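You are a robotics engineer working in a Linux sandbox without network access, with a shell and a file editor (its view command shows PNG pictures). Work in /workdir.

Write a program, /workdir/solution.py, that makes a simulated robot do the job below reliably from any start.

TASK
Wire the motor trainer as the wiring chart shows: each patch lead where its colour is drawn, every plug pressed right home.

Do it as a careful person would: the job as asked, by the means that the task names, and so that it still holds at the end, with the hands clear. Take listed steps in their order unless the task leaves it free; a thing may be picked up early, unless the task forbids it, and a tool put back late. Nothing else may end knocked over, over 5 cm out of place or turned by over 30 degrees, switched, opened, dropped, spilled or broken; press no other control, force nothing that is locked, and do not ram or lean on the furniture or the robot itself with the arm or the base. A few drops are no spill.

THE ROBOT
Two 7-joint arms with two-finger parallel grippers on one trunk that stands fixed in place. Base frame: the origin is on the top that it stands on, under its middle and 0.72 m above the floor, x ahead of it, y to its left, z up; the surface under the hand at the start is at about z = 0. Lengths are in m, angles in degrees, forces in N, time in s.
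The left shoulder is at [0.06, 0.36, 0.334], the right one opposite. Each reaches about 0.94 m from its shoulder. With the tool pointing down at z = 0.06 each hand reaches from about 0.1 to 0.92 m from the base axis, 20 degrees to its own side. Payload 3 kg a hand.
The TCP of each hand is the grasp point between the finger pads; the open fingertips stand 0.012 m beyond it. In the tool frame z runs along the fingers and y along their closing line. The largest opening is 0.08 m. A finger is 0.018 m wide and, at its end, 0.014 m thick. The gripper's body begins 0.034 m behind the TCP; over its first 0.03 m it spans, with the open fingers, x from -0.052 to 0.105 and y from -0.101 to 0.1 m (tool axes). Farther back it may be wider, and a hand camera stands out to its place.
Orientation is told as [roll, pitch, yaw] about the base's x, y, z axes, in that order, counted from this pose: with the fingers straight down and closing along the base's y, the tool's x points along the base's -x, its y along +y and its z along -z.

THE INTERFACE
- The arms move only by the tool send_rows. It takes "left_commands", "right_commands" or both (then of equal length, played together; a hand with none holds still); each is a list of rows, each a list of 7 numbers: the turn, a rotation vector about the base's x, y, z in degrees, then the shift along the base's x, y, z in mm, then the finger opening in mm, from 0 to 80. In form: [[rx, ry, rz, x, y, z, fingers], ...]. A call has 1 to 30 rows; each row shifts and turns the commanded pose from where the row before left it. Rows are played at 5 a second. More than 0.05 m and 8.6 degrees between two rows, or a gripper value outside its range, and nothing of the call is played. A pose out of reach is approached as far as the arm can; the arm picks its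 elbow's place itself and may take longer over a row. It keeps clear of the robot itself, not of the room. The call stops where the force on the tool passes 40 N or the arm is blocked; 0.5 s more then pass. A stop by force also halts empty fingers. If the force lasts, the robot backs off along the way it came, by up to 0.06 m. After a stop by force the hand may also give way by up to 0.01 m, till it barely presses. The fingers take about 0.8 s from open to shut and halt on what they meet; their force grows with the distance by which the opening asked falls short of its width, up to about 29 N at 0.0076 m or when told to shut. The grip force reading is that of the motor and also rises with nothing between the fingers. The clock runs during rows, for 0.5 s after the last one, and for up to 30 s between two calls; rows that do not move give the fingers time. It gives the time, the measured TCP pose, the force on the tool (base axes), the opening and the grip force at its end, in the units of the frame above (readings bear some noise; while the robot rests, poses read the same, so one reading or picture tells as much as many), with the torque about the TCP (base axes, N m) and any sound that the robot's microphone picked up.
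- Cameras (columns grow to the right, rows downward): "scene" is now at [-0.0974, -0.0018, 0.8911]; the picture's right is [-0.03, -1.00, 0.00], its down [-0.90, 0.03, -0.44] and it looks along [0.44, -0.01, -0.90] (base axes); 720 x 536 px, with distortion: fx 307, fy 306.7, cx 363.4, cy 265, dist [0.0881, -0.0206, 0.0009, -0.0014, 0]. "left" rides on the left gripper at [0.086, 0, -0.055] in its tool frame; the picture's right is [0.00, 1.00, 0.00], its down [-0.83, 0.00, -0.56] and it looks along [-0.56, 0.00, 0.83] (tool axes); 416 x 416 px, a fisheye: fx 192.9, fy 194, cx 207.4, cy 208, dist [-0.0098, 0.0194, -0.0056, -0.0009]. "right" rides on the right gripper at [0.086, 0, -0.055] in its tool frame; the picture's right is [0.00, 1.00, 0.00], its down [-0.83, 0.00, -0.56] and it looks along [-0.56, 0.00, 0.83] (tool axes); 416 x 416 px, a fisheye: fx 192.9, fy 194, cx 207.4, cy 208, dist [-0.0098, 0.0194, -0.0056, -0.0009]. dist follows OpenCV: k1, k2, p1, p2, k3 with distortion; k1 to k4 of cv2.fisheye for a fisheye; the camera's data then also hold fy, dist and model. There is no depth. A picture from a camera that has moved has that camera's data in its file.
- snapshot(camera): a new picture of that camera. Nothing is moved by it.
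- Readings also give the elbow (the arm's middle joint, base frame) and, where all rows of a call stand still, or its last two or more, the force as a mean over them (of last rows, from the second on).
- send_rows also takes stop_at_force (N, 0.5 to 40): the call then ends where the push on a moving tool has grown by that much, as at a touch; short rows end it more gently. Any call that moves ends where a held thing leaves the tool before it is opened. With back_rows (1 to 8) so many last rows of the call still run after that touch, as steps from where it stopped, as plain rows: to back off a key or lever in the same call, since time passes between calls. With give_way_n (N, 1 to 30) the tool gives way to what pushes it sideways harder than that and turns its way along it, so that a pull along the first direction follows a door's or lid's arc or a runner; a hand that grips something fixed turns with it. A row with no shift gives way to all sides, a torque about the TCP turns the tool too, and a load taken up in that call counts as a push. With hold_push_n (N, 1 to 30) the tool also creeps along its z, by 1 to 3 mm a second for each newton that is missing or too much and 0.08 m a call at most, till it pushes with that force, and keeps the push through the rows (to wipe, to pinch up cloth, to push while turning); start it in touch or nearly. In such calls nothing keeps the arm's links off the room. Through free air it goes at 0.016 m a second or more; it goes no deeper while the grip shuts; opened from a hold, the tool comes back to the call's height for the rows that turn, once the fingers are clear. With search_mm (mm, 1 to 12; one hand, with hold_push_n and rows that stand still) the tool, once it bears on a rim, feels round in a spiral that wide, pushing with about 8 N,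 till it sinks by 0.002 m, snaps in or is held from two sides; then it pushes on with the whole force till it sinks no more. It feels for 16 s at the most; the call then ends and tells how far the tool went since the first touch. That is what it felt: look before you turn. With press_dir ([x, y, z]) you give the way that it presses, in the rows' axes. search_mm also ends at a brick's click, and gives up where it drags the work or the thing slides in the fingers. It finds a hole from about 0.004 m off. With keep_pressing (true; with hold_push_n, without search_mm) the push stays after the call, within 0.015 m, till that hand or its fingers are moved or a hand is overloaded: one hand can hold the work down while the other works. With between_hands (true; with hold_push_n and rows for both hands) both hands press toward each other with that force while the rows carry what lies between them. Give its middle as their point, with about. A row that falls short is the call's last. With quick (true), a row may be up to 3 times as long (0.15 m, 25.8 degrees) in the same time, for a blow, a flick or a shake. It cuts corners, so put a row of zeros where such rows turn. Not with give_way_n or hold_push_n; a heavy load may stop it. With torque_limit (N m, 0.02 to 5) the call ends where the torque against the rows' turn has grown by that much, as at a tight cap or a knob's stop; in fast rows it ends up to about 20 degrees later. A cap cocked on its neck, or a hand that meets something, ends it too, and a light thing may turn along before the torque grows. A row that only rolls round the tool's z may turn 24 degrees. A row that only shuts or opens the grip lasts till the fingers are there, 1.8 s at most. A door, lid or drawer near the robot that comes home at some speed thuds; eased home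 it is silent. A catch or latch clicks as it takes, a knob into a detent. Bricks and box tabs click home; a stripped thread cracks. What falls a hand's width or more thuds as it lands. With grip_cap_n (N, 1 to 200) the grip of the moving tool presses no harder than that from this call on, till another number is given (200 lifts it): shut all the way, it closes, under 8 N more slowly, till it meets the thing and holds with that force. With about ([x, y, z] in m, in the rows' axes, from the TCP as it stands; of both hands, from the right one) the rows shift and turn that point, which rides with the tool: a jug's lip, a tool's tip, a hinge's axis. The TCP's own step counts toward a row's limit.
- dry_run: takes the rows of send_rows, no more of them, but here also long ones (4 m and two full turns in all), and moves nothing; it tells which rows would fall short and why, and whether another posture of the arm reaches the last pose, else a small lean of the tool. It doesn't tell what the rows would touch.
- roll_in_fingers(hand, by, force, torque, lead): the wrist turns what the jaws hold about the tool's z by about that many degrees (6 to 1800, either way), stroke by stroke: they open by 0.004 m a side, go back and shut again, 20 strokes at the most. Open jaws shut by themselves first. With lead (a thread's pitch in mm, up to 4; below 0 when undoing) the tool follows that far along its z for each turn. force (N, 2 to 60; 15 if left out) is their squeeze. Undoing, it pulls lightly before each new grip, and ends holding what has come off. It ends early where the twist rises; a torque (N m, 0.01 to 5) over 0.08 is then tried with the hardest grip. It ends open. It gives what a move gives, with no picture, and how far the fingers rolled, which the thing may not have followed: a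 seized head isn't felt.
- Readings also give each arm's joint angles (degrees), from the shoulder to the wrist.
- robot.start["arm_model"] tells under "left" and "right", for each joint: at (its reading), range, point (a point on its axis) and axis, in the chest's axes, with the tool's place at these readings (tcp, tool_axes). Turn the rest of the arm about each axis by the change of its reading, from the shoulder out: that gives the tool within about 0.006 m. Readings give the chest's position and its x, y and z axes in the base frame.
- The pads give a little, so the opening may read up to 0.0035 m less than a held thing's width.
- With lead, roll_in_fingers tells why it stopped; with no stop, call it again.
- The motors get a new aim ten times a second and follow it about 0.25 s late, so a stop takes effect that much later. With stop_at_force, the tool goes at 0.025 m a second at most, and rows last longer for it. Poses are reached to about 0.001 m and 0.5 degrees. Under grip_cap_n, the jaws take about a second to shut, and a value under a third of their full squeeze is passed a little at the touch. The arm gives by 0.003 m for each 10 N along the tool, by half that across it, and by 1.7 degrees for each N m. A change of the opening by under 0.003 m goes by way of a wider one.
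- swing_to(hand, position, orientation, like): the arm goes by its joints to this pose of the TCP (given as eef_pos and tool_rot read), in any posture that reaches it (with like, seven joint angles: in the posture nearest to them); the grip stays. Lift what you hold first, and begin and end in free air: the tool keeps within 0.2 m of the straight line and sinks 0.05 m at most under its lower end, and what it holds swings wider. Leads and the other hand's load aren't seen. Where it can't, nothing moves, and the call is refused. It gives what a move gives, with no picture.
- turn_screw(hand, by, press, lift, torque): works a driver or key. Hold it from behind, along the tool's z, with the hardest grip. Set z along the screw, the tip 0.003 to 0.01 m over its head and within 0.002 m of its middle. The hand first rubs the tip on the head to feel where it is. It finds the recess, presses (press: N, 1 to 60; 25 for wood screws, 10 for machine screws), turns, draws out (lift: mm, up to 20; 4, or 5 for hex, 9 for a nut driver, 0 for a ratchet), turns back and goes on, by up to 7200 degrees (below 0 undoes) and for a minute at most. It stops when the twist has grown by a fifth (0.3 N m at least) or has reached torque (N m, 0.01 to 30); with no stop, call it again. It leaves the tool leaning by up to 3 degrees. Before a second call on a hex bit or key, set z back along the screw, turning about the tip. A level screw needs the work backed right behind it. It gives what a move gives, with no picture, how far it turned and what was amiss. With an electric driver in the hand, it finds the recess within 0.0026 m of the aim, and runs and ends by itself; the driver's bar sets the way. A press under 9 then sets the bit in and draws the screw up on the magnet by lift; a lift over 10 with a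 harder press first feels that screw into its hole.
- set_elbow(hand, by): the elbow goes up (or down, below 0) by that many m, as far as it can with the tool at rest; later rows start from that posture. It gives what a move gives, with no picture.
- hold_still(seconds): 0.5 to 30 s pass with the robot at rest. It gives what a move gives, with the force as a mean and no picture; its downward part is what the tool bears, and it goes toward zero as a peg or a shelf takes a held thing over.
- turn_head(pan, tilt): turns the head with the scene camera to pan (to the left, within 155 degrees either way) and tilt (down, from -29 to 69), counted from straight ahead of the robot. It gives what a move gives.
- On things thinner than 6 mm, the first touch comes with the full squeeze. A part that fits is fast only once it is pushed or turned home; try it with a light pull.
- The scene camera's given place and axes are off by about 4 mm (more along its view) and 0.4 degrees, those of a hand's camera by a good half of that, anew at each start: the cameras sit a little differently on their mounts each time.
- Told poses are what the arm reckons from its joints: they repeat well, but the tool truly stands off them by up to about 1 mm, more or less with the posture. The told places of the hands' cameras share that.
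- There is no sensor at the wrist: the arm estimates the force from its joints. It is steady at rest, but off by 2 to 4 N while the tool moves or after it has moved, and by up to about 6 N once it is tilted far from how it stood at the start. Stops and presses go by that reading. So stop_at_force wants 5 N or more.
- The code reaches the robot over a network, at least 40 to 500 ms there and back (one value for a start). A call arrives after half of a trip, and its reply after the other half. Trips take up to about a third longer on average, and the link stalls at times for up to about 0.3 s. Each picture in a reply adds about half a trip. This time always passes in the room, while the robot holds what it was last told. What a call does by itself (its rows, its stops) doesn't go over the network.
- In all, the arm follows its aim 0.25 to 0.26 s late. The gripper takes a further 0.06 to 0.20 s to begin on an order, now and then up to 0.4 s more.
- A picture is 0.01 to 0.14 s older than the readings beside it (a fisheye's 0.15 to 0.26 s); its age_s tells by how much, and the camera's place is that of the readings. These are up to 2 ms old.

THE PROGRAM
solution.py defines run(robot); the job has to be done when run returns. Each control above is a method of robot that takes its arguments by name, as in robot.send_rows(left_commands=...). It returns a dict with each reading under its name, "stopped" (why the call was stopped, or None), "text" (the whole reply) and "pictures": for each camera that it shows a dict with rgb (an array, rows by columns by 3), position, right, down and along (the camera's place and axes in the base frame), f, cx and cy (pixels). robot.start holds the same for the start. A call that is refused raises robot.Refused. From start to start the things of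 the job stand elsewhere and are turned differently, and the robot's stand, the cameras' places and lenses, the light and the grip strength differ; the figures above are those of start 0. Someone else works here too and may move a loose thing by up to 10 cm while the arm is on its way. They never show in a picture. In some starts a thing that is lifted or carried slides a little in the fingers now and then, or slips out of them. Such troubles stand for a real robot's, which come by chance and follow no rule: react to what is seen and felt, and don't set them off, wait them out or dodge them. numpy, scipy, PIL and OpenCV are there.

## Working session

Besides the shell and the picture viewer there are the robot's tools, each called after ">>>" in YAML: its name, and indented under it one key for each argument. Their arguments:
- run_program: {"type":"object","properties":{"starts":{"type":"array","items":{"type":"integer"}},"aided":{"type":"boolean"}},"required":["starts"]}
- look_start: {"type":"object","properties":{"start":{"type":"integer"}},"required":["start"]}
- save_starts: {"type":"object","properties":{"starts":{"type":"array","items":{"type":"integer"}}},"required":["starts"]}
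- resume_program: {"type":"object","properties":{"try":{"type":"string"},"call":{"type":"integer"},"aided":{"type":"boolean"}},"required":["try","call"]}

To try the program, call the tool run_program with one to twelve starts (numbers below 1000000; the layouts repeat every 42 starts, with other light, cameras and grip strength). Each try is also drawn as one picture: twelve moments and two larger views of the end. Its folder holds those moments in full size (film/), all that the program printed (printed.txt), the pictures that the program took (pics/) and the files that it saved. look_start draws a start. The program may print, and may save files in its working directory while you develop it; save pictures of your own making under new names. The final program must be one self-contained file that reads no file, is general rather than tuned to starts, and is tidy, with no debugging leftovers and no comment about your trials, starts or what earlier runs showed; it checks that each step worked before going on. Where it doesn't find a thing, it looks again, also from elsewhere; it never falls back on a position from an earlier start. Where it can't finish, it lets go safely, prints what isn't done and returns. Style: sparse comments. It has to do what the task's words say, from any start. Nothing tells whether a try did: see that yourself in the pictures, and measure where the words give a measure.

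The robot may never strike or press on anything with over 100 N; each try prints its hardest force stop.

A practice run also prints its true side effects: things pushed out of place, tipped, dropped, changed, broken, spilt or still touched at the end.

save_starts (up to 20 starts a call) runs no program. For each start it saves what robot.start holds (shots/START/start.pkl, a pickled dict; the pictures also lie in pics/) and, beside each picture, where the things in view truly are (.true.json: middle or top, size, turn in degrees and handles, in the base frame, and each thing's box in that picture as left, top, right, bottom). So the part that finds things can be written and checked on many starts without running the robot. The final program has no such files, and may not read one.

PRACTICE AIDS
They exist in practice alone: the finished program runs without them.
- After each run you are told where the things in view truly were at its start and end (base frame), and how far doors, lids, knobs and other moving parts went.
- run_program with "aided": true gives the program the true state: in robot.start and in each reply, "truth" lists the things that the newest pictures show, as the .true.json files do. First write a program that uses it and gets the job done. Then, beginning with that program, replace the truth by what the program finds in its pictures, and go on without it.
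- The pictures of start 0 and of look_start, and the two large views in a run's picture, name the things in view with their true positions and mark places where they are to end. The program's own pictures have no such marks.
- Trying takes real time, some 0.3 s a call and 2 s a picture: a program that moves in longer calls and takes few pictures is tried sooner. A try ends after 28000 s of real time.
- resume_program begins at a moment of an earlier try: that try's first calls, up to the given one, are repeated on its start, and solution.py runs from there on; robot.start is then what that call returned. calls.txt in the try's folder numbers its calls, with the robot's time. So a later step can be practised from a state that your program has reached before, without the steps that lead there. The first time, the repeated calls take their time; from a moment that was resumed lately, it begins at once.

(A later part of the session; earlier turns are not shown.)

```bash
cd /workdir && ls && ls src runs && cat src/a_core.py
```

```text
base.py
cal.py
e1.py
e2.py
e3.py
e4.py
e5.py
grid.py
k1.py
k2.py
kin.py
lg.py
lib0.py
mont.py
pics
runs
shots
solution.py
src
start0
tri.py
v
runs:
002_start1
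004_start0
005_start0
006_start0
007_start0
008_start0
009_start0
010_start0
011_start0
011_start13
011_start17
011_start3
011_start30
011_start6

src:
a_core.py
c_motion.py
"""Wires the motor trainer as its chart shows.

The plugs lie flat and have to go in upright: one hand picks a plug up by its
pin, the other takes it over by the body and presses it into its socket.
"""
import cv2
import numpy as np
from scipy.optimize import least_squares, linear_sum_assignment
from scipy.spatial.transform import Rotation

X, Y, Z = np.eye(3)
DOWN = np.diag([-1.0, 1.0, -1.0])
HANDS = ("left", "right")
OTHER = {"left": "right", "right": "left"}

# The trainer's face, measured from its middle (x away from the robot, y to the left).
SOCKETS = {
    "+12": (0.0611, 0.0792), "0 V": (0.0225, 0.0792), "PWM": (-0.0365, 0.0789),
    "COUNT": (-0.0751, 0.0788), "V+": (0.0614, 0.0222), "GND": (0.0166, 0.0221),
    "IN": (-0.0363, 0.0219), "A": (0.0391, -0.0225), "B": (-0.0096, -0.0227),
    "M1": (0.0170, -0.0857), "M2": (-0.0276, -0.0859), "ENC": (-0.0723, -0.0860),
}
NAMES = list(SOCKETS)
LAYOUT = np.array(list(SOCKETS.values()))
SOCKET_TOP = 0.038
TRAINER_HALF = np.array([0.098, 0.129, 0.036])
ROTOR = np.array([0.050, -0.092])

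# A plug, measured from the front face of its body.
PIN, BODY, CONE, RADIUS = 0.017, 0.028, 0.008, 0.0055
CORD = 0.27


class Trouble(Exception):
    """A step did not work out."""


def unit(v):
    v = np.asarray(v, float)
    return v / (np.linalg.norm(v, axis=-1, keepdims=True) + 1e-12)


def norm(v):
    return np.linalg.norm(v, axis=-1)


def turn(axis, degrees):
    return Rotation.from_rotvec(unit(axis) * np.radians(degrees)).as_matrix()


def frame(z, x):
    z = unit(z)
    x = unit(x - z * (x @ z))
    return np.array([x, np.cross(z, x), z]).T


def from_rpy(angles):
    return Rotation.from_euler("xyz", angles, degrees=True).as_matrix() @ DOWN


def angle_between(A, B):
    trace = np.einsum("...ij,...ij->...", A, B)
    return np.degrees(np.arccos(np.clip((trace - 1) / 2, -1, 1)))


def heading(degrees):
    return turn(Z, degrees) @ X


def box_distance(P, low, high):
    d = np.maximum(np.asarray(low) - P, P - np.asarray(high))
    return norm(np.maximum(d, 0)) + np.minimum(d.max(-1), 0)


def post_distance(P, xy, top):
    return np.hypot(norm(P[..., :2] - xy), np.maximum(P[..., 2] - top, 0))


def hand_spheres(gap):
    """Spheres (x, y, z, radius) that fill the gripper, in the tool frame."""
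    s = [(x, y, -0.047, 0.013) for x in (-0.008, 0.008) for y in np.linspace(-0.088, 0.088, 11)]
    s += [(0, y, -0.075, 0.031) for y in np.linspace(-0.072, 0.072, 5)]
    s += [(-0.038, y, z, 0.015) for y in (-0.008, 0.008) for z in (-0.053, -0.078)]
    s += [(0.086, 0, -0.055, 0.021), (0.06, 0, -0.085, 0.014)]
    s += [(0, 0, -0.13, 0.047), (0, 0.055, -0.135, 0.027), (0, -0.055, -0.135, 0.027)]
    for side in (-1, 1):
        s += [(x, side * (gap / 2 + 0.017), -0.026, 0.009) for x in (-0.003, 0.003)]
        s += [(x, side * (gap / 2 + 0.011), -0.011, 0.007) for x in (-0.003, 0.003)]
        s += [(x, side * (gap / 2 + y), z, 0.004)
              for x in (-0.005, 0.005) for y in (0.004, 0.010) for z in (0.0, 0.008)]
    return np.array(s)


class Arm:
    """Kinematics of one arm, for many postures at once."""

    def __init__(self, start, hand):
        model = start["arm_model"][hand]
        chest = np.array(start["chest position"])
        axes = np.array(start["chest axes"])
        self.q0 = np.radians(model["at"])
        self.limits = np.radians(model["range"])
        self.mid = self.limits.mean(1)
        self.half = self.limits[:, 1] - self.mid
        self.points = np.array(model["point"]) @ axes + chest
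        self.axes = unit(np.array(model["axis"]) @ axes)
        self.tcp = np.array(model["tcp"]) @ axes + chest
        self.tool = (np.array(model["tool_axes"]) @ axes).T
        self.cross = np.array([np.cross(np.eye(3), a) for a in self.axes])
        self.seeds = np.radians([[q1, q2, q3, 140, q5, 40, 0]
                                 for q1, q2, q3 in ((25, 10, 20), (-25, 35, 75))
                                 for q5 in (-70, 10, 100)])

    def fk(self, Q):
        n = len(Q)
        R, t = np.tile(np.eye(3), (n, 1, 1)), np.zeros((n, 3))
        points, axes = np.empty((n, 7, 3)), np.empty((n, 7, 3))
        for i, K in enumerate(self.cross):
            points[:, i] = R @ self.points[i] + t
            axes[:, i] = R @ self.axes[i]
            d = (Q[:, i] - self.q0[i])[:, None, None]
            R = R @ (np.eye(3) + np.sin(d) * K + (1 - np.cos(d)) * (K @ K))
            t = points[:, i] - R @ self.points[i]
        return R @ self.tcp + t, R @ self.tool, points, axes

    def ik(self, p, R, Q, steps=24, relax=True):
        """Postures for poses (p, R) from seeds Q, and their margin to the joint limits in degrees."""
        Q = np.array(Q, float)
        for step in range(steps):
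            tcp, tool, points, axes = self.fk(Q)
            z = tool[:, :, 2]
            error = np.hstack([p - tcp, 0.3 * (R[:, :, 2] - z)])
            J = np.concatenate([np.cross(axes, tcp[:, None] - points),
                                0.3 * np.cross(axes, z[:, None])], 2)[:, :6]
            drift = np.zeros((len(Q), 6))
            if relax and step < steps - 5:
                u = ((Q - self.mid) / self.half)[:, :6]
                drift = -0.8 * u ** 7 - 0.25 * u * [1, 0.3, 1, 0, 0.3, 0]
            rest = error - np.einsum("nij,ni->nj", J, drift)
            G = np.swapaxes(J, 1, 2) @ J + 1e-4 * np.eye(6)
            dq = drift + (J @ np.linalg.solve(G, rest[..., None]))[..., 0]
            dq *= np.minimum(1, 0.4 / (np.abs(dq).max(1, keepdims=True) + 1e-9))
            Q[:, :6] = np.clip(Q[:, :6] + dq, *self.limits[:6].T)
        tcp, tool, _, axes = self.fk(Q)
        have, want = tool[:, :, 0], R[:, :, 0]
        roll = np.arctan2((np.cross(have, want) * axes[:, 6]).sum(1), (have * want).sum(1))
        Q[:, 6] = (Q[:, 6] + roll - self.mid[6] + np.pi) % (2 * np.pi) - np.pi + self.mid[6]
        margin = np.degrees((self.half - np.abs(Q - self.mid)).min(1))
        missed = norm(p - tcp) + 0.3 * norm(R[:, :, 2] - tool[:, :, 2]) > 0.002
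        return Q, np.where(missed, -90.0, margin)

    def spheres(self, Q, gap):
        """Centres and radii of spheres round the gripper and then round the links."""
        tcp, tool, points, axes = self.fk(Q)
        hand = hand_spheres(gap)
        shoulder, elbow, wrist = points[:, 1], points[:, 3], points[:, 5]
        fore = axes[:, 4] * np.sign(((wrist - elbow) * axes[:, 4]).sum(1))[:, None]
        side, z = axes[:, 5], tool[:, :, 2]
        links = [(tcp - 0.18 * z, 0.05), (tcp - 0.23 * z, 0.052), (wrist, 0.055),
                 (wrist + 0.07 * side, 0.055), (wrist - 0.08 * fore + 0.08 * side, 0.04),
                 (wrist - 0.16 * fore + 0.05 * side, 0.05), (wrist - 0.24 * fore, 0.06),
                 (wrist - 0.31 * fore, 0.06), (elbow + 0.05 * axes[:, 3], 0.06),
                 (elbow - 0.05 * axes[:, 3], 0.06), (0.4 * shoulder + 0.6 * points[:, 2], 0.065),
                 (shoulder + 0.06 * axes[:, 1], 0.065), (shoulder - 0.06 * axes[:, 1], 0.065)]
        centres = np.concatenate([tcp[:, None] + hand[:, :3] @ np.swapaxes(tool, 1, 2),
                                  np.stack([c for c, _ in links], 1)], 1)
        return centres, np.r_[hand[:, 3], [r for _, r in links]]

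    def awkwardness(self, Q):
        tcp, _, points, axes = self.fk(Q)
        J = np.concatenate([np.cross(axes, tcp[:, None] - points), 0.3 * axes], 2)
        weakest = np.sqrt(np.abs(np.linalg.eigvalsh(np.swapaxes(J, 1, 2) @ J)[:, 0]))
        margin = np.degrees(self.half - np.abs(Q - self.mid))
        tight = (np.maximum(1 - margin / [30, 30, 30, 18, 30, 35, 25], 0) ** 2).sum(1)
        return 2 * tight + np.maximum(1 - weakest / 0.05, 0) * 2 + np.maximum(0.55 - points[:, 3, 2], 0) * 5


N_HAND = len(hand_spheres(0))
FINGERS = np.arange(N_HAND) >= N_HAND - 24


class Room:
    """What stands in the arms' way."""

    def __init__(self, bases):
        self.bases = bases
        self.trainer = None
        self.chart = None
        self.filled = {}

    def on_trainer(self, xy, z=SOCKET_TOP):
        xy = np.asarray(xy, float)
        flat = np.concatenate([xy, np.zeros_like(xy[..., :1])], -1)
        return flat @ turn(Z, self.trainer[2]).T + [*self.trainer[:2], z]

    def socket(self, name):
        return self.on_trainer(SOCKETS[name])

    def in_trainer_frame(self, P):
        return (P - [*self.trainer[:2], 0]) @ turn(Z, self.trainer[2])

    def trainer_distance(self, P):
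        return box_distance(self.in_trainer_frame(P), -TRAINER_HALF, TRAINER_HALF)

    def chart_distance(self, P):
        centre, axes = self.chart
        return box_distance((P - centre) @ axes, (-0.165, -0.215, -0.2), (0.165, 0.215, 0.002))

    def distance(self, P, skip=None):
        """Distance from the fixed things other than the table top."""
        d = np.minimum(0.74 - P[..., 0], box_distance(P, (0.15, -2, -1), (1, -0.45, 0.17)))
        d = np.minimum(d, box_distance(P, (0.5, -2, -1), (1, -0.45, 0.32)))
        d = np.minimum(d, box_distance(P, (-0.06, -0.04, 0), (0.062, 0.04, 0.16)))
        d = np.minimum(d, box_distance(P, (-0.15, -0.035, 0), (0.03, 0.035, 1.0)))
        for base in self.bases:
            d = np.minimum(d, post_distance(P, base[:2], 0.26) - 0.072)
        if self.chart is not None:
            d = np.minimum(d, self.chart_distance(P))
        if self.trainer is not None:
            d = np.minimum(d, self.trainer_distance(P))
            d = np.minimum(d, post_distance(P, self.on_trainer(ROTOR)[:2], 0.042) - 0.018)
            for name in self.filled:
                if name != skip:
                    d = np.minimum(d, post_distance(P, self.socket(name)[:2], SOCKET_TOP + 0.032) - RADIUS)
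        return d
```

```bash
cd /workdir && cat src/c_motion.py && cat k2.py && cat lib0.py && cat base.py
```

```text
class Mover:
    """Plans and plays the arms' moves and keeps the latest readings."""

    def __init__(self, robot):
        self.robot = robot
        self.now = robot.start
        self.arms = {h: Arm(robot.start, h) for h in HANDS}
        self.room = Room([arm.points[0] for arm in self.arms.values()])
        self.opening = {h: self.gap(h) for h in HANDS}
        self.aim = {h: self.pose(h) for h in HANDS}
        self.rng = np.random.default_rng(0)

    def pose(self, hand):
        return np.array(self.now[hand + "_eef_pos"]), from_rpy(self.now[hand + "_tool_rot"])

    def joints(self, hand):
        return np.radians(self.now[hand + "_joint angles"])

    def gap(self, hand):
        return self.now[hand + "_finger_gap"]

    def force(self, hand):
        return np.array(self.now.get(hand + "_mean force", self.now[hand + "_ft_force"]))

    def clearance(self, hand, Q, gap=None, other=None, meeting=False, skip=None):
        """Free space round the arm at postures Q. The fingers count with 1 cm more than they have."""
        gap = self.opening[hand] if gap is None else gap
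        P, r = self.arms[hand].spheres(Q, gap)
        d = np.minimum(self.room.distance(P[:, :-2], skip), P[:, :-2, 2]) - r[:-2]
        d[:, :N_HAND] += 0.01 * FINGERS
        d[:, N_HAND:] -= 0.008
        own = norm(P[:, :N_HAND + 2, None] - P[:, None, -3:]) - r[:N_HAND + 2, None] - r[-3:]
        free = np.minimum(d.min(1), own.min((1, 2)))
        if other is False:
            return free
        other = self.joints(OTHER[hand]) if other is None else other
        P2, r2 = self.arms[OTHER[hand]].spheres(np.atleast_2d(other), self.opening[OTHER[hand]])
        square = (P * P).sum(2)[:, :, None] + (P2 * P2).sum(2)[:, None] - 2 * P @ np.swapaxes(P2, 1, 2)
        between = np.sqrt(np.abs(square)) - r[:, None] - r2 - 0.012
        if meeting:
            between[:, :N_HAND, :N_HAND] = 1
        return np.minimum(free, between.min((1, 2)))

    def postures(self, hand, poses, near=None, **around):
        """The best posture for each pose, with its cost (infinite where there is none)."""
        arm = self.arms[hand]
        near = self.joints(hand) if near is None else near
        seeds = np.vstack([near, arm.seeds])
        n, k = len(poses), len(seeds)
        p = np.repeat([pose[0] for pose in poses], k, 0)
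        R = np.repeat([pose[1] for pose in poses], k, 0)
        Q, margin = arm.ik(p, R, np.tile(seeds, (n, 1)))
        cost = np.full(n * k, np.inf)
        ok = np.flatnonzero(margin > 3)
        if len(ok):
            free = self.clearance(hand, Q[ok], **around)
            ease = arm.awkwardness(Q[ok]) + 0.15 * norm(Q[ok] - near) + np.maximum(0.02 - free, 0) * 60
            cost[ok] = np.where(free > 0.003, ease, np.inf)
        best = cost.reshape(n, k).argmin(1) + k * np.arange(n)
        return Q[best], cost[best]

    def follow(self, hand, q, p, R):
        """The posture that a short straight move from q to (p, R) ends in, or None."""
        Q, margin = self.arms[hand].ik(p[None], R[None], q[None], steps=10, relax=False)
        return Q[0] if margin[0] > 2 and np.abs(Q[0] - q).max() < 1.3 else None

    def route(self, hand, goal, floor=0.0, anchor=None, reach=CORD, start=None, **around):
        """Postures to swing through, keeping the TCP over `floor` and within `reach` of `anchor`."""
        arm = self.arms[hand]
        start = self.joints(hand) if start is None else start
        t = np.linspace(0, 1, 13)[:, None]
        need = np.clip(self.clearance(hand, np.array([start, goal]), **around) - 0.004, -0.03, 0.015)
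        ends = arm.fk(np.array([start, goal]))[0]
        low = np.minimum(ends[:, 2] - 0.005, floor)
        far = None if anchor is None else np.maximum(norm(ends - anchor) + 0.003, reach).max()

        def passable(A, B, first, last):
            Q = (A[:, None] * (1 - t) + B[:, None] * t).reshape(-1, 7)
            tcp = arm.fk(Q)[0].reshape(len(A), -1, 3)
            ramp = np.clip(1 - 3 * t[:, 0], 0, 1)
            want = 0.015 + first * ramp * (need[0] - 0.015) + last * ramp[::-1] * (need[1] - 0.015)
            lowest = min(low[0] if first else floor, low[1] if last else floor)
            ok = tcp[..., 2].min(1) >= lowest
            if far is not None:
                ok &= norm(tcp - anchor).max(1) <= far
            if ok.any():
                free = self.clearance(hand, Q.reshape(len(A), -1, 7)[ok].reshape(-1, 7), **around)
                ok[ok] = (free.reshape(-1, len(t)) >= want).all(1)
            return ok

        if passable(start[None], goal[None], 1, 1)[0]:
            return [goal]
        for spread in (0.03, 0.06, 0.1, 0.15, 0.2):
            share = self.rng.uniform(0.1, 0.9, (60, 1))
            Q = start * (1 - share) + goal * share
            p, R = arm.fk(Q)[:2]
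            p = ends[0] * (1 - share) + ends[1] * share
            p = p + self.rng.normal(size=p.shape) * spread * 0.7 + Z * spread * (1 if far is None else 0.3)
            via, margin = arm.ik(p, R, Q, steps=12)
            via = via[margin > 5]
            via = via[np.argsort(norm(via - start) + norm(via - goal))]
            if len(via):
                via = via[passable(np.tile(start, (len(via), 1)), via, 1, 0)]
            if len(via):
                via = via[passable(via, np.tile(goal, (len(via), 1)), 0, 1)]
            if len(via):
                return [via[0], goal]
        return None

    def swing(self, hand, goal, **limits):
        path = self.route(hand, goal, **limits)
        if path is None:
            raise Trouble(f"no free way for the {hand} arm")
        for q in path:
            p, R = (a[0] for a in self.arms[hand].fk(q[None])[:2])
            angles = Rotation.from_matrix(R @ DOWN).as_euler("xyz", degrees=True)
            try:
                self.now = self.robot.swing_to(hand=hand, position=p.tolist(), orientation=angles.tolist(),
                                               like=np.degrees(q).tolist())
            except self.robot.Refused:
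                self.line(hand, p, R)
            self.aim[hand] = (p, R)
            self.check_arrival(hand)

    def check_arrival(self, hand):
        (p, R), (aim_p, aim_R) = self.pose(hand), self.aim[hand]
        if self.now["stopped"] or norm(p - aim_p) > 0.006 or angle_between(R, aim_R) > 3:
            self.aim[hand] = (p, R)
            raise Trouble(f"the {hand} arm did not get where it was sent")

    def send(self, hand, rows, **options):
        rows = [[float(v) for v in row] for row in rows]
        try:
            self.now = self.robot.send_rows(**{hand + "_commands": rows}, **options)
        except self.robot.Refused as refusal:
            raise Trouble(str(refusal))
        self.opening[hand] = rows[-1][6] / 1000
        return self.now["stopped"]

    def line(self, hand, p, R=None, gap=None, step=0.025, rest=0, **options):
        """Moves straight. With a force stop among the options, tells whether it touched."""
        p0, R0 = self.aim[hand]
        R = R0 if R is None else R
        gap = 1000 * (self.opening[hand] if gap is None else gap)
        spin = Rotation.from_matrix(R @ R0.T).as_rotvec(degrees=True)
        n = int(np.ceil(max(norm(p - p0) / step, norm(spin) / 7, 1)))
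        rows = [[*spin / n, *(p - p0) * 1000 / n, gap]] * n + [[0] * 6 + [gap]] * rest
        for i in range(0, len(rows), 30):
            if self.send(hand, rows[i:i + 30], **options):
                break
        self.aim[hand] = (p, R)
        if "stop_at_force" in options and self.now["stopped"]:
            way = unit(p - p0)
            self.aim[hand] = (p0 + way * ((self.pose(hand)[0] - p0) @ way), R)
            return True
        self.check_arrival(hand)
        return False

    def shift(self, hand, by, **options):
        return self.line(hand, self.aim[hand][0] + by, **options)

    def settle(self, hand):
        self.send(hand, [[0] * 6 + [1000 * self.opening[hand]]])

    def grip(self, hand, gap, **options):
        self.send(hand, [[0] * 6 + [1000 * gap]] * 2, **options)
        return self.gap(hand)
import pickle,time
exec(open('src/a_core.py').read()); exec(open('src/c_motion.py').read())
class Rb: start=pickle.load(open('shots/0/start.pkl','rb'))
m=Mover(Rb); m.room.trainer=np.array([0.365,0.02,0]); 
np.set_printoptions(precision=0,suppress=True,linewidth=150)
def meet(F,az,be,al,side):
    w=heading(az); b=np.radians(be)
    z1=-w*np.sin(b)-Z*np.cos(b); u=w*np.cos(b)-Z*np.sin(b)
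    G=(F+0.011*u-0.007*z1,frame(z1,u))
    n=np.cross(z1,u); n*=np.sign(-n[0])*side
    R=frame(u,n); R=R@turn(Y,-al)
    return G,(F-0.021*u,R)
for F in ([0.33,0.03,0.14],[0.30,0.10,0.14],[0.36,0.14,0.14]):
  for az in (-110,-90,-70):
    for be in (35,45,55):
        G,T=meet(np.array(F),az,be,15,1)
        t=time.time()
        Q,c=m.postures('right',[G],other=False); Q2,c2=m.postures('left',[T],other=Q[0],meeting=True,gap=0.024)
        print(F,az,be,np.degrees(Q[0]),'%.2f'%c[0],np.degrees(Q2[0]),'%.2f'%c2[0],'%.2f'%(time.time()-t))
import numpy as np, cv2, pickle, time
from scipy.spatial.transform import Rotation as Rot
R0=np.diag([-1.,1,-1])
def rpy2R(a): return Rot.from_euler('xyz',a,degrees=True).as_matrix()@R0
def R2rpy(R): return Rot.from_matrix(R@R0).as_euler('xyz',degrees=True)
def rot(ax,deg): return Rot.from_rotvec(np.radians(deg)*np.asarray(ax,float)/np.linalg.norm(ax)).as_matrix()
X,Y,Z=np.eye(3)
def project(c,P):
    P=np.asarray(P,float); q=(P-c['position'])@np.array([c['right'],c['down'],c['along']]).T
    d=c['dist']
    if c['model']=='fisheye':
        r=np.hypot(q[...,0],q[...,1])+1e-12; t=np.arctan2(r,q[...,2]); t2=t*t
        s=t*(1+t2*(d[0]+t2*(d[1]+t2*(d[2]+t2*d[3]))))/r
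        x,y=q[...,0]*s,q[...,1]*s
    else:
        a,b=q[...,0]/q[...,2],q[...,1]/q[...,2]; r2=a*a+b*b
        k=1+r2*(d[0]+r2*(d[1]+r2*d[4]))
        x=a*k+2*d[2]*a*b+d[3]*(r2+2*a*a); y=b*k+d[2]*(r2+2*b*b)+2*d[3]*a*b
    return np.stack([c['f']*x+c['cx'],c['fy']*y+c['cy']],-1)
def rays(c,uv):
    uv=np.asarray(uv,float); sh=uv.shape[:-1]; uv=uv.reshape(-1,2)
    x=(uv[:,0]-c['cx'])/c['f']; y=(uv[:,1]-c['cy'])/c['fy']; d=c['dist']
    if c['model']=='fisheye':
        r=np.hypot(x,y)+1e-12; t=r.copy()
        for _ in range(8):
            t2=t*t; t=r/(1+t2*(d[0]+t2*(d[1]+t2*(d[2]+t2*d[3]))))
        q=np.stack([x/r*np.sin(t),y/r*np.sin(t),np.cos(t)],-1)
    else:
        n=cv2.undistortPoints(np.stack([x,y],-1)[:,None],np.eye(3),np.array(d,float))[:,0]
        q=np.c_[n,np.ones(len(n))]; q/=np.linalg.norm(q,axis=1,keepdims=True)
    return (q@np.array([c['right'],c['down'],c['along']])).reshape(sh+(3,))
def onplane(c,uv,z):
    r=rays(c,uv); p=np.asarray(c['position'])
    return p+r*((z-p[2])/r[...,2])[...,None]
class Bot:
    def __init__(s,robot):
        s.r=robot; s.last=robot.start; s.gap={h:robot.start[h+'_finger_gap']*1000 for h in('left','right')}; s.log=[]
    def pose(s,h): return np.array(s.last[h+'_eef_pos']),rpy2R(s.last[h+'_tool_rot'])
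    def send(s,h,rows,**k):
        s.last=s.r.send_rows(**{h+'_commands':[[float(x) for x in r] for r in rows]},**k)
        s.gap[h]=rows[-1][6]
        return s.last
    def move(s,h,p=None,R=None,g=None,step=0.04,ang=8,**k):
        p0,Ra=s.pose(h); p=p0 if p is None else np.array(p,float); R=Ra if R is None else R
        g=s.gap[h] if g is None else g
        rv=Rot.from_matrix(R@Ra.T).as_rotvec(degrees=True)
        n=int(max(1,np.ceil(np.linalg.norm(p-p0)/step),np.ceil(np.linalg.norm(rv)/ang)))
        rows=[list(rv/n)+list((p-p0)*1000/n)+[g]]*n
        for i in range(0,n,30):
            s.send(h,rows[i:i+30],**k)
            if s.last['stopped']: break
        s.say(h)
        return s.last
    def say(s,h,t=''):
        l=s.last
        print(t,'t',l['clock'],h,l[h+'_eef_pos'],l[h+'_tool_rot'],'F',l[h+'_ft_force'],'gap',l[h+'_finger_gap'],l[h+'_grasp_force'],'q',l[h+'_joint angles'],l['stopped'])
    def snap(s,cam,tag=''):
        r=s.r.snapshot(camera=cam); s.log.append((tag,cam,r)); return r['pictures'][cam]
    def save(s): pickle.dump(s.log,open('log.pkl','wb'))
class Arm:
    def __init__(s,start,h):
        m=start['arm_model'][h]; C=np.array(start['chest axes']).T; c=np.array(start['chest position'])
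        s.q0=np.radians(m['at']); s.lim=np.radians(m['range'])
        s.pt=np.array(m['point'])@C.T+c; s.ax=np.array(m['axis'])@C.T; s.ax/=np.linalg.norm(s.ax,axis=1,keepdims=True)
        s.tcp=C@np.array(m['tcp'])+c; s.R=C@np.array(m['tool_axes']).T
        s.K=[np.cross(np.eye(3),a) for a in s.ax]
    def fk(s,q):
        R=np.eye(3); t=np.zeros(3); pts=np.zeros((7,3)); axs=np.zeros((7,3))
        for i in range(7):
            pts[i]=R@s.pt[i]+t; axs[i]=R@s.ax[i]; d=q[i]-s.q0[i]; K=s.K[i]
            R=R@(np.eye(3)+np.sin(d)*K+(1-np.cos(d))*K@K); t=pts[i]-R@s.pt[i]
        return R@s.tcp+t,R@s.R,pts,axs
    def ik(s,p,R,q,n=60):
        q=np.array(q,float); mid=s.lim.mean(1); half=np.diff(s.lim)[:,0]/2
        for i in range(n):
            pp,RR,pts,axs=s.fk(q)
            e=np.r_[p-pp,0.3*cv2.Rodrigues(R@RR.T)[0][:,0]]
            J=np.vstack([np.cross(axs,pp-pts).T,0.3*axs.T])
            Ji=J.T@np.linalg.inv(J@J.T+1e-4*np.eye(6))
            g=-((q-mid)/half)**5*(0.3 if i<n-8 else 0)
            dq=Ji@e+g-Ji@(J@g)
            q=np.clip(q+dq*min(1,0.3/(abs(dq).max()+1e-9)),s.lim[:,0],s.lim[:,1])
        return q,np.linalg.norm(e),np.degrees(np.min(half-abs(q-mid)))
def frame(z,x):
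    z=np.array(z,float); z/=np.linalg.norm(z); x=np.array(x,float); x=x-z*(x@z); x/=np.linalg.norm(x)
    return np.array([x,np.cross(z,x),z]).T
import numpy as np, cv2, pickle, time
from scipy.spatial.transform import Rotation as Rot
R0=np.diag([-1.,1,-1])
def rpy2R(a): return Rot.from_euler('xyz',a,degrees=True).as_matrix()@R0
def R2rpy(R): return Rot.from_matrix(R@R0).as_euler('xyz',degrees=True)
def rot(ax,deg): return Rot.from_rotvec(np.radians(deg)*np.asarray(ax,float)/np.linalg.norm(ax)).as_matrix()
X,Y,Z=np.eye(3)
def project(c,P):
    P=np.asarray(P,float); q=(P-c['position'])@np.array([c['right'],c['down'],c['along']]).T
    d=c['dist']
    if c['model']=='fisheye':
        r=np.hypot(q[...,0],q[...,1])+1e-12; t=np.arctan2(r,q[...,2]); t2=t*t
        s=t*(1+t2*(d[0]+t2*(d[1]+t2*(d[2]+t2*d[3]))))/r
        x,y=q[...,0]*s,q[...,1]*s
    else:
        a,b=q[...,0]/q[...,2],q[...,1]/q[...,2]; r2=a*a+b*b
        k=1+r2*(d[0]+r2*(d[1]+r2*d[4]))
        x=a*k+2*d[2]*a*b+d[3]*(r2+2*a*a); y=b*k+d[2]*(r2+2*b*b)+2*d[3]*a*b
    return np.stack([c['f']*x+c['cx'],c['fy']*y+c['cy']],-1)
def rays(c,uv):
    uv=np.asarray(uv,float); sh=uv.shape[:-1]; uv=uv.reshape(-1,2)
    x=(uv[:,0]-c['cx'])/c['f']; y=(uv[:,1]-c['cy'])/c['fy']; d=c['dist']
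    if c['model']=='fisheye':
        r=np.hypot(x,y)+1e-12; t=r.copy()
        for _ in range(8):
            t2=t*t; t=r/(1+t2*(d[0]+t2*(d[1]+t2*(d[2]+t2*d[3]))))
        q=np.stack([x/r*np.sin(t),y/r*np.sin(t),np.cos(t)],-1)
    else:
        n=cv2.undistortPoints(np.stack([x,y],-1)[:,None],np.eye(3),np.array(d,float))[:,0]
        q=np.c_[n,np.ones(len(n))]; q/=np.linalg.norm(q,axis=1,keepdims=True)
    return (q@np.array([c['right'],c['down'],c['along']])).reshape(sh+(3,))
def onplane(c,uv,z):
    r=rays(c,uv); p=np.asarray(c['position'])
    return p+r*((z-p[2])/r[...,2])[...,None]
class Bot:
    def __init__(s,robot):
        s.r=robot; s.last=robot.start; s.gap={h:robot.start[h+'_finger_gap']*1000 for h in('left','right')}; s.log=[]
    def pose(s,h): return np.array(s.last[h+'_eef_pos']),rpy2R(s.last[h+'_tool_rot'])
    def send(s,h,rows,**k):
        s.last=s.r.send_rows(**{h+'_commands':[[float(x) for x in r] for r in rows]},**k)
        s.gap[h]=rows[-1][6]
        return s.last
    def move(s,h,p=None,R=None,g=None,step=0.04,ang=8,**k):
        p0,Ra=s.pose(h); p=p0 if p is None else np.array(p,float); R=Ra if R is None else R
        g=s.gap[h] if g is None else g
        rv=Rot.from_matrix(R@Ra.T).as_rotvec(degrees=True)
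        n=int(max(1,np.ceil(np.linalg.norm(p-p0)/step),np.ceil(np.linalg.norm(rv)/ang)))
        rows=[list(rv/n)+list((p-p0)*1000/n)+[g]]*n
        for i in range(0,n,30):
            s.send(h,rows[i:i+30],**k)
            if s.last['stopped']: break
        s.say(h)
        return s.last
    def say(s,h,t=''):
        l=s.last
        print(t,'t',l['clock'],h,l[h+'_eef_pos'],l[h+'_tool_rot'],'F',l[h+'_ft_force'],'gap',l[h+'_finger_gap'],l[h+'_grasp_force'],'q',l[h+'_joint angles'],l['stopped'])
    def snap(s,cam,tag=''):
        r=s.r.snapshot(camera=cam); s.log.append((tag,cam,r)); return r['pictures'][cam]
    def save(s): pickle.dump(s.log,open('log.pkl','wb'))
```

```bash
cd /workdir && cat cal.py && cat grid.py lg.py && cat e2.py e3.py e4.py e5.py && ls runs/* | head -100
```

```text
from lib0 import *
from scipy.optimize import least_squares
from grid import grid
S0=np.array([[.4245,.1],[.3855,.1],[.326,.1],[.287,.1],[.4245,.043],[.3795,.043],[.326,.043],[.4025,-.002],[.353,-.002],[.380,-.066],[.335,-.066],[.290,-.066]])-[.363,.0205]
ZT=0.0355
def sample(c,G,img=None):
    m=project(c,G).astype(np.float32)
    return cv2.remap(c['rgb'] if img is None else img,m[...,0],m[...,1],cv2.INTER_LINEAR)
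def camR(c): return np.array([c['right'],c['down'],c['along']]).T
def place(S,t): 
    c,s=np.cos(t[2]),np.sin(t[2]); return np.c_[S@np.array([[c,s],[-s,c]])+t[:2],np.full(len(S),ZT)]
def find_trainer(c):
    res=0.002; xs=np.arange(0.1,0.65,res); ys=np.arange(-0.3,0.35,res)
    G=np.stack(np.meshgrid(xs,ys,[ZT],indexing='ij'),-1)[:,:,0]
    g=np.log(sample(c,G).max(2).astype(np.float32)+10)
    resp=cv2.morphologyEx(g,cv2.MORPH_CLOSE,np.ones((13,13),np.uint8))-g
    resp=cv2.GaussianBlur(resp,(0,0),2.0)-cv2.GaussianBlur(resp,(0,0),5.0)
    resp=np.sqrt(np.clip(resp,0,0.25)); best=(0,)
    P=np.pad(resp,70)
    for a in np.radians(np.arange(-30,30.1,1.5)):
        o=np.round(place(S0,[0,0,a])[:,:2]/res).astype(int)+70
        T=sum(P[i:i+len(xs),j:j+len(ys)] for i,j in o)
        i,j=np.unravel_index(T.argmax(),T.shape)
        if T[i,j]>best[0]: best=(T[i,j],xs[i],ys[j],a)
    return np.array(best[1:]),best[0]
def refine(c,P):
    g=np.arange(-30,31)*0.0004; rr=np.hypot(*np.meshgrid(g,g))
    for it in range(5):
        G=P+np.stack(np.meshgrid(g,g,[0],indexing='ij'),-1)[:,:,0]
        im=sample(c,G).mean(2); hi=np.percentile(im,80); 
        w=np.clip((hi*0.8-im)/(hi*0.3),0,1)
        w=np.maximum(w,(rr<0.004)*(it>1))*(rr<(0.011 if it<2 else 0.0083))
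        P=(G*w[...,None]).sum((0,1))/w.sum()
    return P,np.sqrt(w.sum()*.16/np.pi)
if __name__=='__main__':
    np.set_printoptions(precision=3,suppress=True,linewidth=150)
    out=[]
    for s in range(0):
        t,sc=find_trainer(pickle.load(open(f'shots/{s}/start.pkl','rb'))['pictures']['scene']); out.append('%d: %.3f %.3f %.0f (%.1f)'%(s,t[0],t[1],np.degrees(t[2]),sc))
    print('; '.join(out))
    D=[]
    for s in (0,3,6,13,17,30):
        t,_=find_trainer(pickle.load(open(f'shots/{s}/start.pkl','rb'))['pictures']['scene'])
        st=pickle.load(open(f'shots/{s}/start.pkl','rb')); L=pickle.load(open(f'runs/011_start{s}/log.pkl','rb'))
        for h in('right','left'):
            obs=[]
            for tag,cam,r in L:
                if cam!=h or tag!='a': continue
                c=r['pictures'][cam]; O=[]
                for i,P in enumerate(place(S0,t)):
                    u=project(c,P)
                    if u[1]<250 and np.hypot(*(u-208))<190:
                        Q,rad=refine(c,P)
                        if 6.3<rad<7.5: O.append((i,project(c,Q)))
                obs.append((c,camR(c)@camR(st['pictures'][h]).T@rpy2R(st[h+'_tool_rot']),O))
            D.append((s,h,t,obs))
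    def fix(c,R,x):
        dR=R@Rot.from_rotvec(x[3:6]).as_matrix()@R.T
        return dict(c,position=c['position']+R@x[:3],right=dR@c['right'],down=dR@c['down'],along=dR@c['along'])
    def res1(x,S,obs):
        P=place(S,x[6:9]); return np.concatenate([(project(fix(c,R,x),P[[i for i,_ in O]])-[u for _,u in O]).ravel() for c,R,O in obs if O])
    S=S0.copy()
    for it in range(4):
        E=[[] for _ in S]
        for s,h,t,obs in D:
            o=least_squares(res1,np.r_[np.zeros(6),t],args=(S,obs),loss='soft_l1',f_scale=0.3)
            for c,R,O in obs:
                for i,u in O:
                    d=onplane(fix(c,R,o.x),u,ZT)-place(S,o.x[6:])[i]; E[i].append((rot(Z,-np.degrees(o.x[8]))@d)[:2])
            if it==3: print(s,h,'cam mm',o.x[:3]*1000,'deg',np.degrees(o.x[3:6]),'trainer',o.x[6:8]*1000,np.round(np.degrees(o.x[8]),2),'rms',np.sqrt(np.mean(o.fun**2)).round(2),len(o.fun)//2)
        S+=[np.median(e,0) for e in E]
    print(np.round(S*1000,1).tolist())
    ims=[]
    for s in (0,3,6,13,17,30):
        L=pickle.load(open(f'runs/011_start{s}/log.pkl','rb'))
        ims+=[r['pictures'][c]['rgb'][240:340,150:270,::-1] for t,c,r in L if t=='shut']
    grid(ims,6,'v/a.png',2)
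import cv2,numpy as np,sys
def grid(ims,n,out,scale=1,labels=None):
    ims=[cv2.resize(i,None,fx=scale,fy=scale,interpolation=cv2.INTER_CUBIC) if scale!=1 else i.copy() for i in ims]
    h=max(i.shape[0] for i in ims); w=max(i.shape[1] for i in ims)
    G=np.zeros((h*((len(ims)+n-1)//n),w*n,3),np.uint8)
    for k,i in enumerate(ims):
        if i.ndim==2: i=np.dstack([i]*3)
        i=np.ascontiguousarray(i)
        if labels: cv2.putText(i,str(labels[k]),(3,14),0,0.45,(0,255,255),1)
        G[k//n*h:k//n*h+i.shape[0],k%n*w:k%n*w+i.shape[1]]=i
    cv2.imwrite(out,G)
if __name__=='__main__':
    grid([cv2.imread(f) for f in sys.argv[3:]],int(sys.argv[1]),'v/a.png',float(sys.argv[2]),[f.split('/')[-1] for f in sys.argv[3:]])
import sys,pickle,numpy as np
from grid import *
L=pickle.load(open(sys.argv[1]+'/log.pkl','rb'))
sel=eval(sys.argv[2]) if len(sys.argv)>2 else range(len(L))
ims=[];lb=[]
for i in sel:
    t,c,r=L[i][:3]; im=(r['pictures'][c] if 'pictures' in r else r)['rgb'][...,::-1]
    if c=='scene': im=cv2.resize(im[60:340,220:500],(416,416),interpolation=cv2.INTER_CUBIC)
    ims.append(im); lb.append(f'{i} {t} {c}')
grid(ims,int(sys.argv[3]) if len(sys.argv)>3 else 4,'v/a.png',float(sys.argv[4]) if len(sys.argv)>4 else 1,lb)
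def still(b,h,n=2,g=None,**k):
    r=b.send(h,[[0,0,0,0,0,0,b.gap[h] if g is None else g]]*n,**k); b.say(h,'still'); return r
def run(robot):
    b=Bot(robot); t=time.time()
    u=-np.array([np.cos(np.radians(13)),np.sin(np.radians(13)),0])
    F=np.array([0.220,0.176,0.0055])+0.010*u
    G,T='right','left'
    b.move('left',[0.42,0.42,0.30]); b.move('right',[0.36,-0.1,0.22])
    R=frame(-Z,u)
    b.move(G,F+Z*0.10,R,g=17); b.move(G,F+Z*0.05,R); still(b,G); b.snap(G,'a')
    b.move(G,[F[0],F[1],0.02],R); b.move(G,[F[0],F[1],0.008],R,stop_at_force=7);
    p,_=b.pose(G); b.move(G,p+Z*0.0015,R); b.snap(G,'b')
    still(b,G,1,0); b.snap(G,'c')
    b.move(G,[F[0],F[1],0.10],R); still(b,G); b.snap(G,'d')
    H=np.array([0.33,0.04,0.14]); be=np.radians(45); w=-Y
    z1=-w*np.sin(be)-Z*np.cos(be); u=w*np.cos(be)-Z*np.sin(be)
    b.move(G,H,frame(z1,u)); still(b,G); b.snap(G,'e')
    P=H+z1*0.008
    z2=rot(X,-15)@u
    R2=frame(z2,-z1)
    b.move(T,P-0.023*u-0.08*z2,R2,g=30); still(b,T); b.snap(T,'f'); b.snap(G,'f'); b.snap('scene')
    b.move(T,P-0.023*u-0.03*z2,R2); still(b,T); b.snap(T,'g'); b.snap(G,'g')
    b.move(T,P-0.025*u,R2,stop_at_force=8); still(b,T); b.snap(T,'h'); b.snap(G,'h');b.snap('scene')
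    print(time.time()-t)
    b.save()
def still(b,h,n=2,g=None,**k):
    r=b.send(h,[[0,0,0,0,0,0,b.gap[h] if g is None else g]]*n,**k); b.say(h,'still'); return r
def tru(b,name='red banana plug'):
    T=b.log[-1][2]['truth']; print('   TRUTH',[(x['centre'],x.get('yaw'),x.get('tilt')) for x in T if x['name']==name])
def run(robot):
    b=Bot(robot); G,T='right','left'; b.gap[G]=0
    still(b,T,2,0); b.snap(T,'i'); tru(b)
    still(b,G,2,20)
    p,R=b.pose(G); b.move(G,p-0.05*R[:,2]); b.snap(T,'j'); tru(b)
    b.move(G,[0.38,-0.2,0.25],rot(Z,90)@R0)
    p2,R2=b.pose(T)
    u=np.array([0,-0.707,-0.707]); F=p+R[:,2]*0.0078
    ut=R2.T@u; Ft=R2.T@(F-p2); print(ut,Ft)
    R=rot(X,45)@R2; print(R@ut)
    S=np.array([0.4235,0.0995,0.0375])
    tip=Ft+0.016*ut
    b.move(T,S+Z*0.03-R@tip,R); still(b,T); b.snap(T,'k'); tru(b)
    b.move(T,S+Z*0.005-R@tip,R); still(b,T); b.snap(T,'l'); tru(b)
    b.snap('scene')
    b.save()
def still(b,h,n=2,g=None,**k):
    r=b.send(h,[[0,0,0,0,0,0,b.gap[h] if g is None else g]]*n,**k); b.say(h,'still'); return r
def tru(b,name='red banana plug'):
    T=b.last['truth']; print('   TRUTH',[(x['centre'],x.get('yaw'),x.get('tilt')) for x in T if x['name']==name][1:],b.last.get('heard'))
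def run(robot):
    b=Bot(robot); G,T='right','left'; b.gap[T]=0
    b.snap(T,'l')
    for i in range(5):
        b.send(T,[[0,0,0,0,0,-2,0],[0,0,0,0,0,0,0]]); b.say(T); tru(b)
        if b.last['left_ft_force'][2]>22: break
    b.snap(T,'m')
    for i in range(9):
        b.send(T,[[0,0,0,0,0,2,0],[0,0,0,0,0,0,0]]); b.say(T); tru(b)
    b.save()
def still(b,h,n=2,g=None,**k):
    r=b.send(h,[[0,0,0,0,0,0,b.gap[h] if g is None else g]]*n,**k); return r
def run(robot):
    b=Bot(robot); A={h:Arm(robot.start,h) for h in('left','right')}
    def swing(h,p,R):
        q,e,m=A[h].ik(np.array(p),R,np.radians(b.last[h+'_joint angles']))
        t=time.time(); c=b.last['clock']
        try: b.last=robot.swing_to(hand=h,position=[float(x) for x in p],orientation=[float(x) for x in R2rpy(R)],like=[float(x) for x in np.degrees(q)])
        except robot.Refused as ex: print('refused',ex)
        print('want',np.round(p,3),np.round(R2rpy(R),1),np.round(np.degrees(q)),round(e,4),'dt',round(b.last['clock']-c,1),round(time.time()-t,1)); b.say(h)
    swing('left',[0.42,0.45,0.3],R0); swing('right',[0.42,-0.3,0.3],R0)
    for h,s in(('right',-1),('left',1)):
        swing(h,[0.38,0.02,0.17],rot(Y,20)@R0); b.snap(h,'quick'); still(b,h); b.snap(h,'a')
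        for yaw,pit,p in((0,20,[0.39,0.02,0.14]),(-60*s,20,[0.37,0.02-0.03*s,0.15]),(90*s,20,[0.35,0.02+0.03*s,0.15]),(0,0,[0.42,0.02,0.16])):
            swing(h,p,rot(Z,yaw)@rot(Y,pit)@R0); still(b,h); b.snap(h,'a')
        still(b,h,3,11); b.snap(h,'shut')
        swing(h,[0.42,0.4*s,0.3],R0)
    print(b.last['text'])
    b.save()
runs/002_start1:
pics

runs/004_start0:
calls.txt
film
film.png
log.pkl
pics
printed.txt
solution.py

runs/005_start0:
calls.txt
film
film.png
log.pkl
pics
printed.txt
solution.py

runs/006_start0:
calls.txt
film
film.png
log.pkl
pics
printed.txt
solution.py

runs/007_start0:
calls.txt
film
film.png
log.pkl
pics
printed.txt
solution.py

runs/008_start0:
calls.txt
film
film.png
log.pkl
pics
printed.txt
solution.py

runs/009_start0:
calls.txt
film
film.png
log.pkl
pics
printed.txt
solution.py

runs/010_start0:
calls.txt
film
film.png
log.pkl
pics
printed.txt
solution.py

runs/011_start0:
calls.txt
film
film.png
log.pkl
pics
printed.txt
solution.py

runs/011_start13:
calls.txt
film
film.png
log.pkl
pics
printed.txt
solution.py

runs/011_start17:
calls.txt
film
film.png
log.pkl
pics
printed.txt
solution.py

runs/011_start3:
calls.txt
film
film.png
log.pkl
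pics
printed.txt
```

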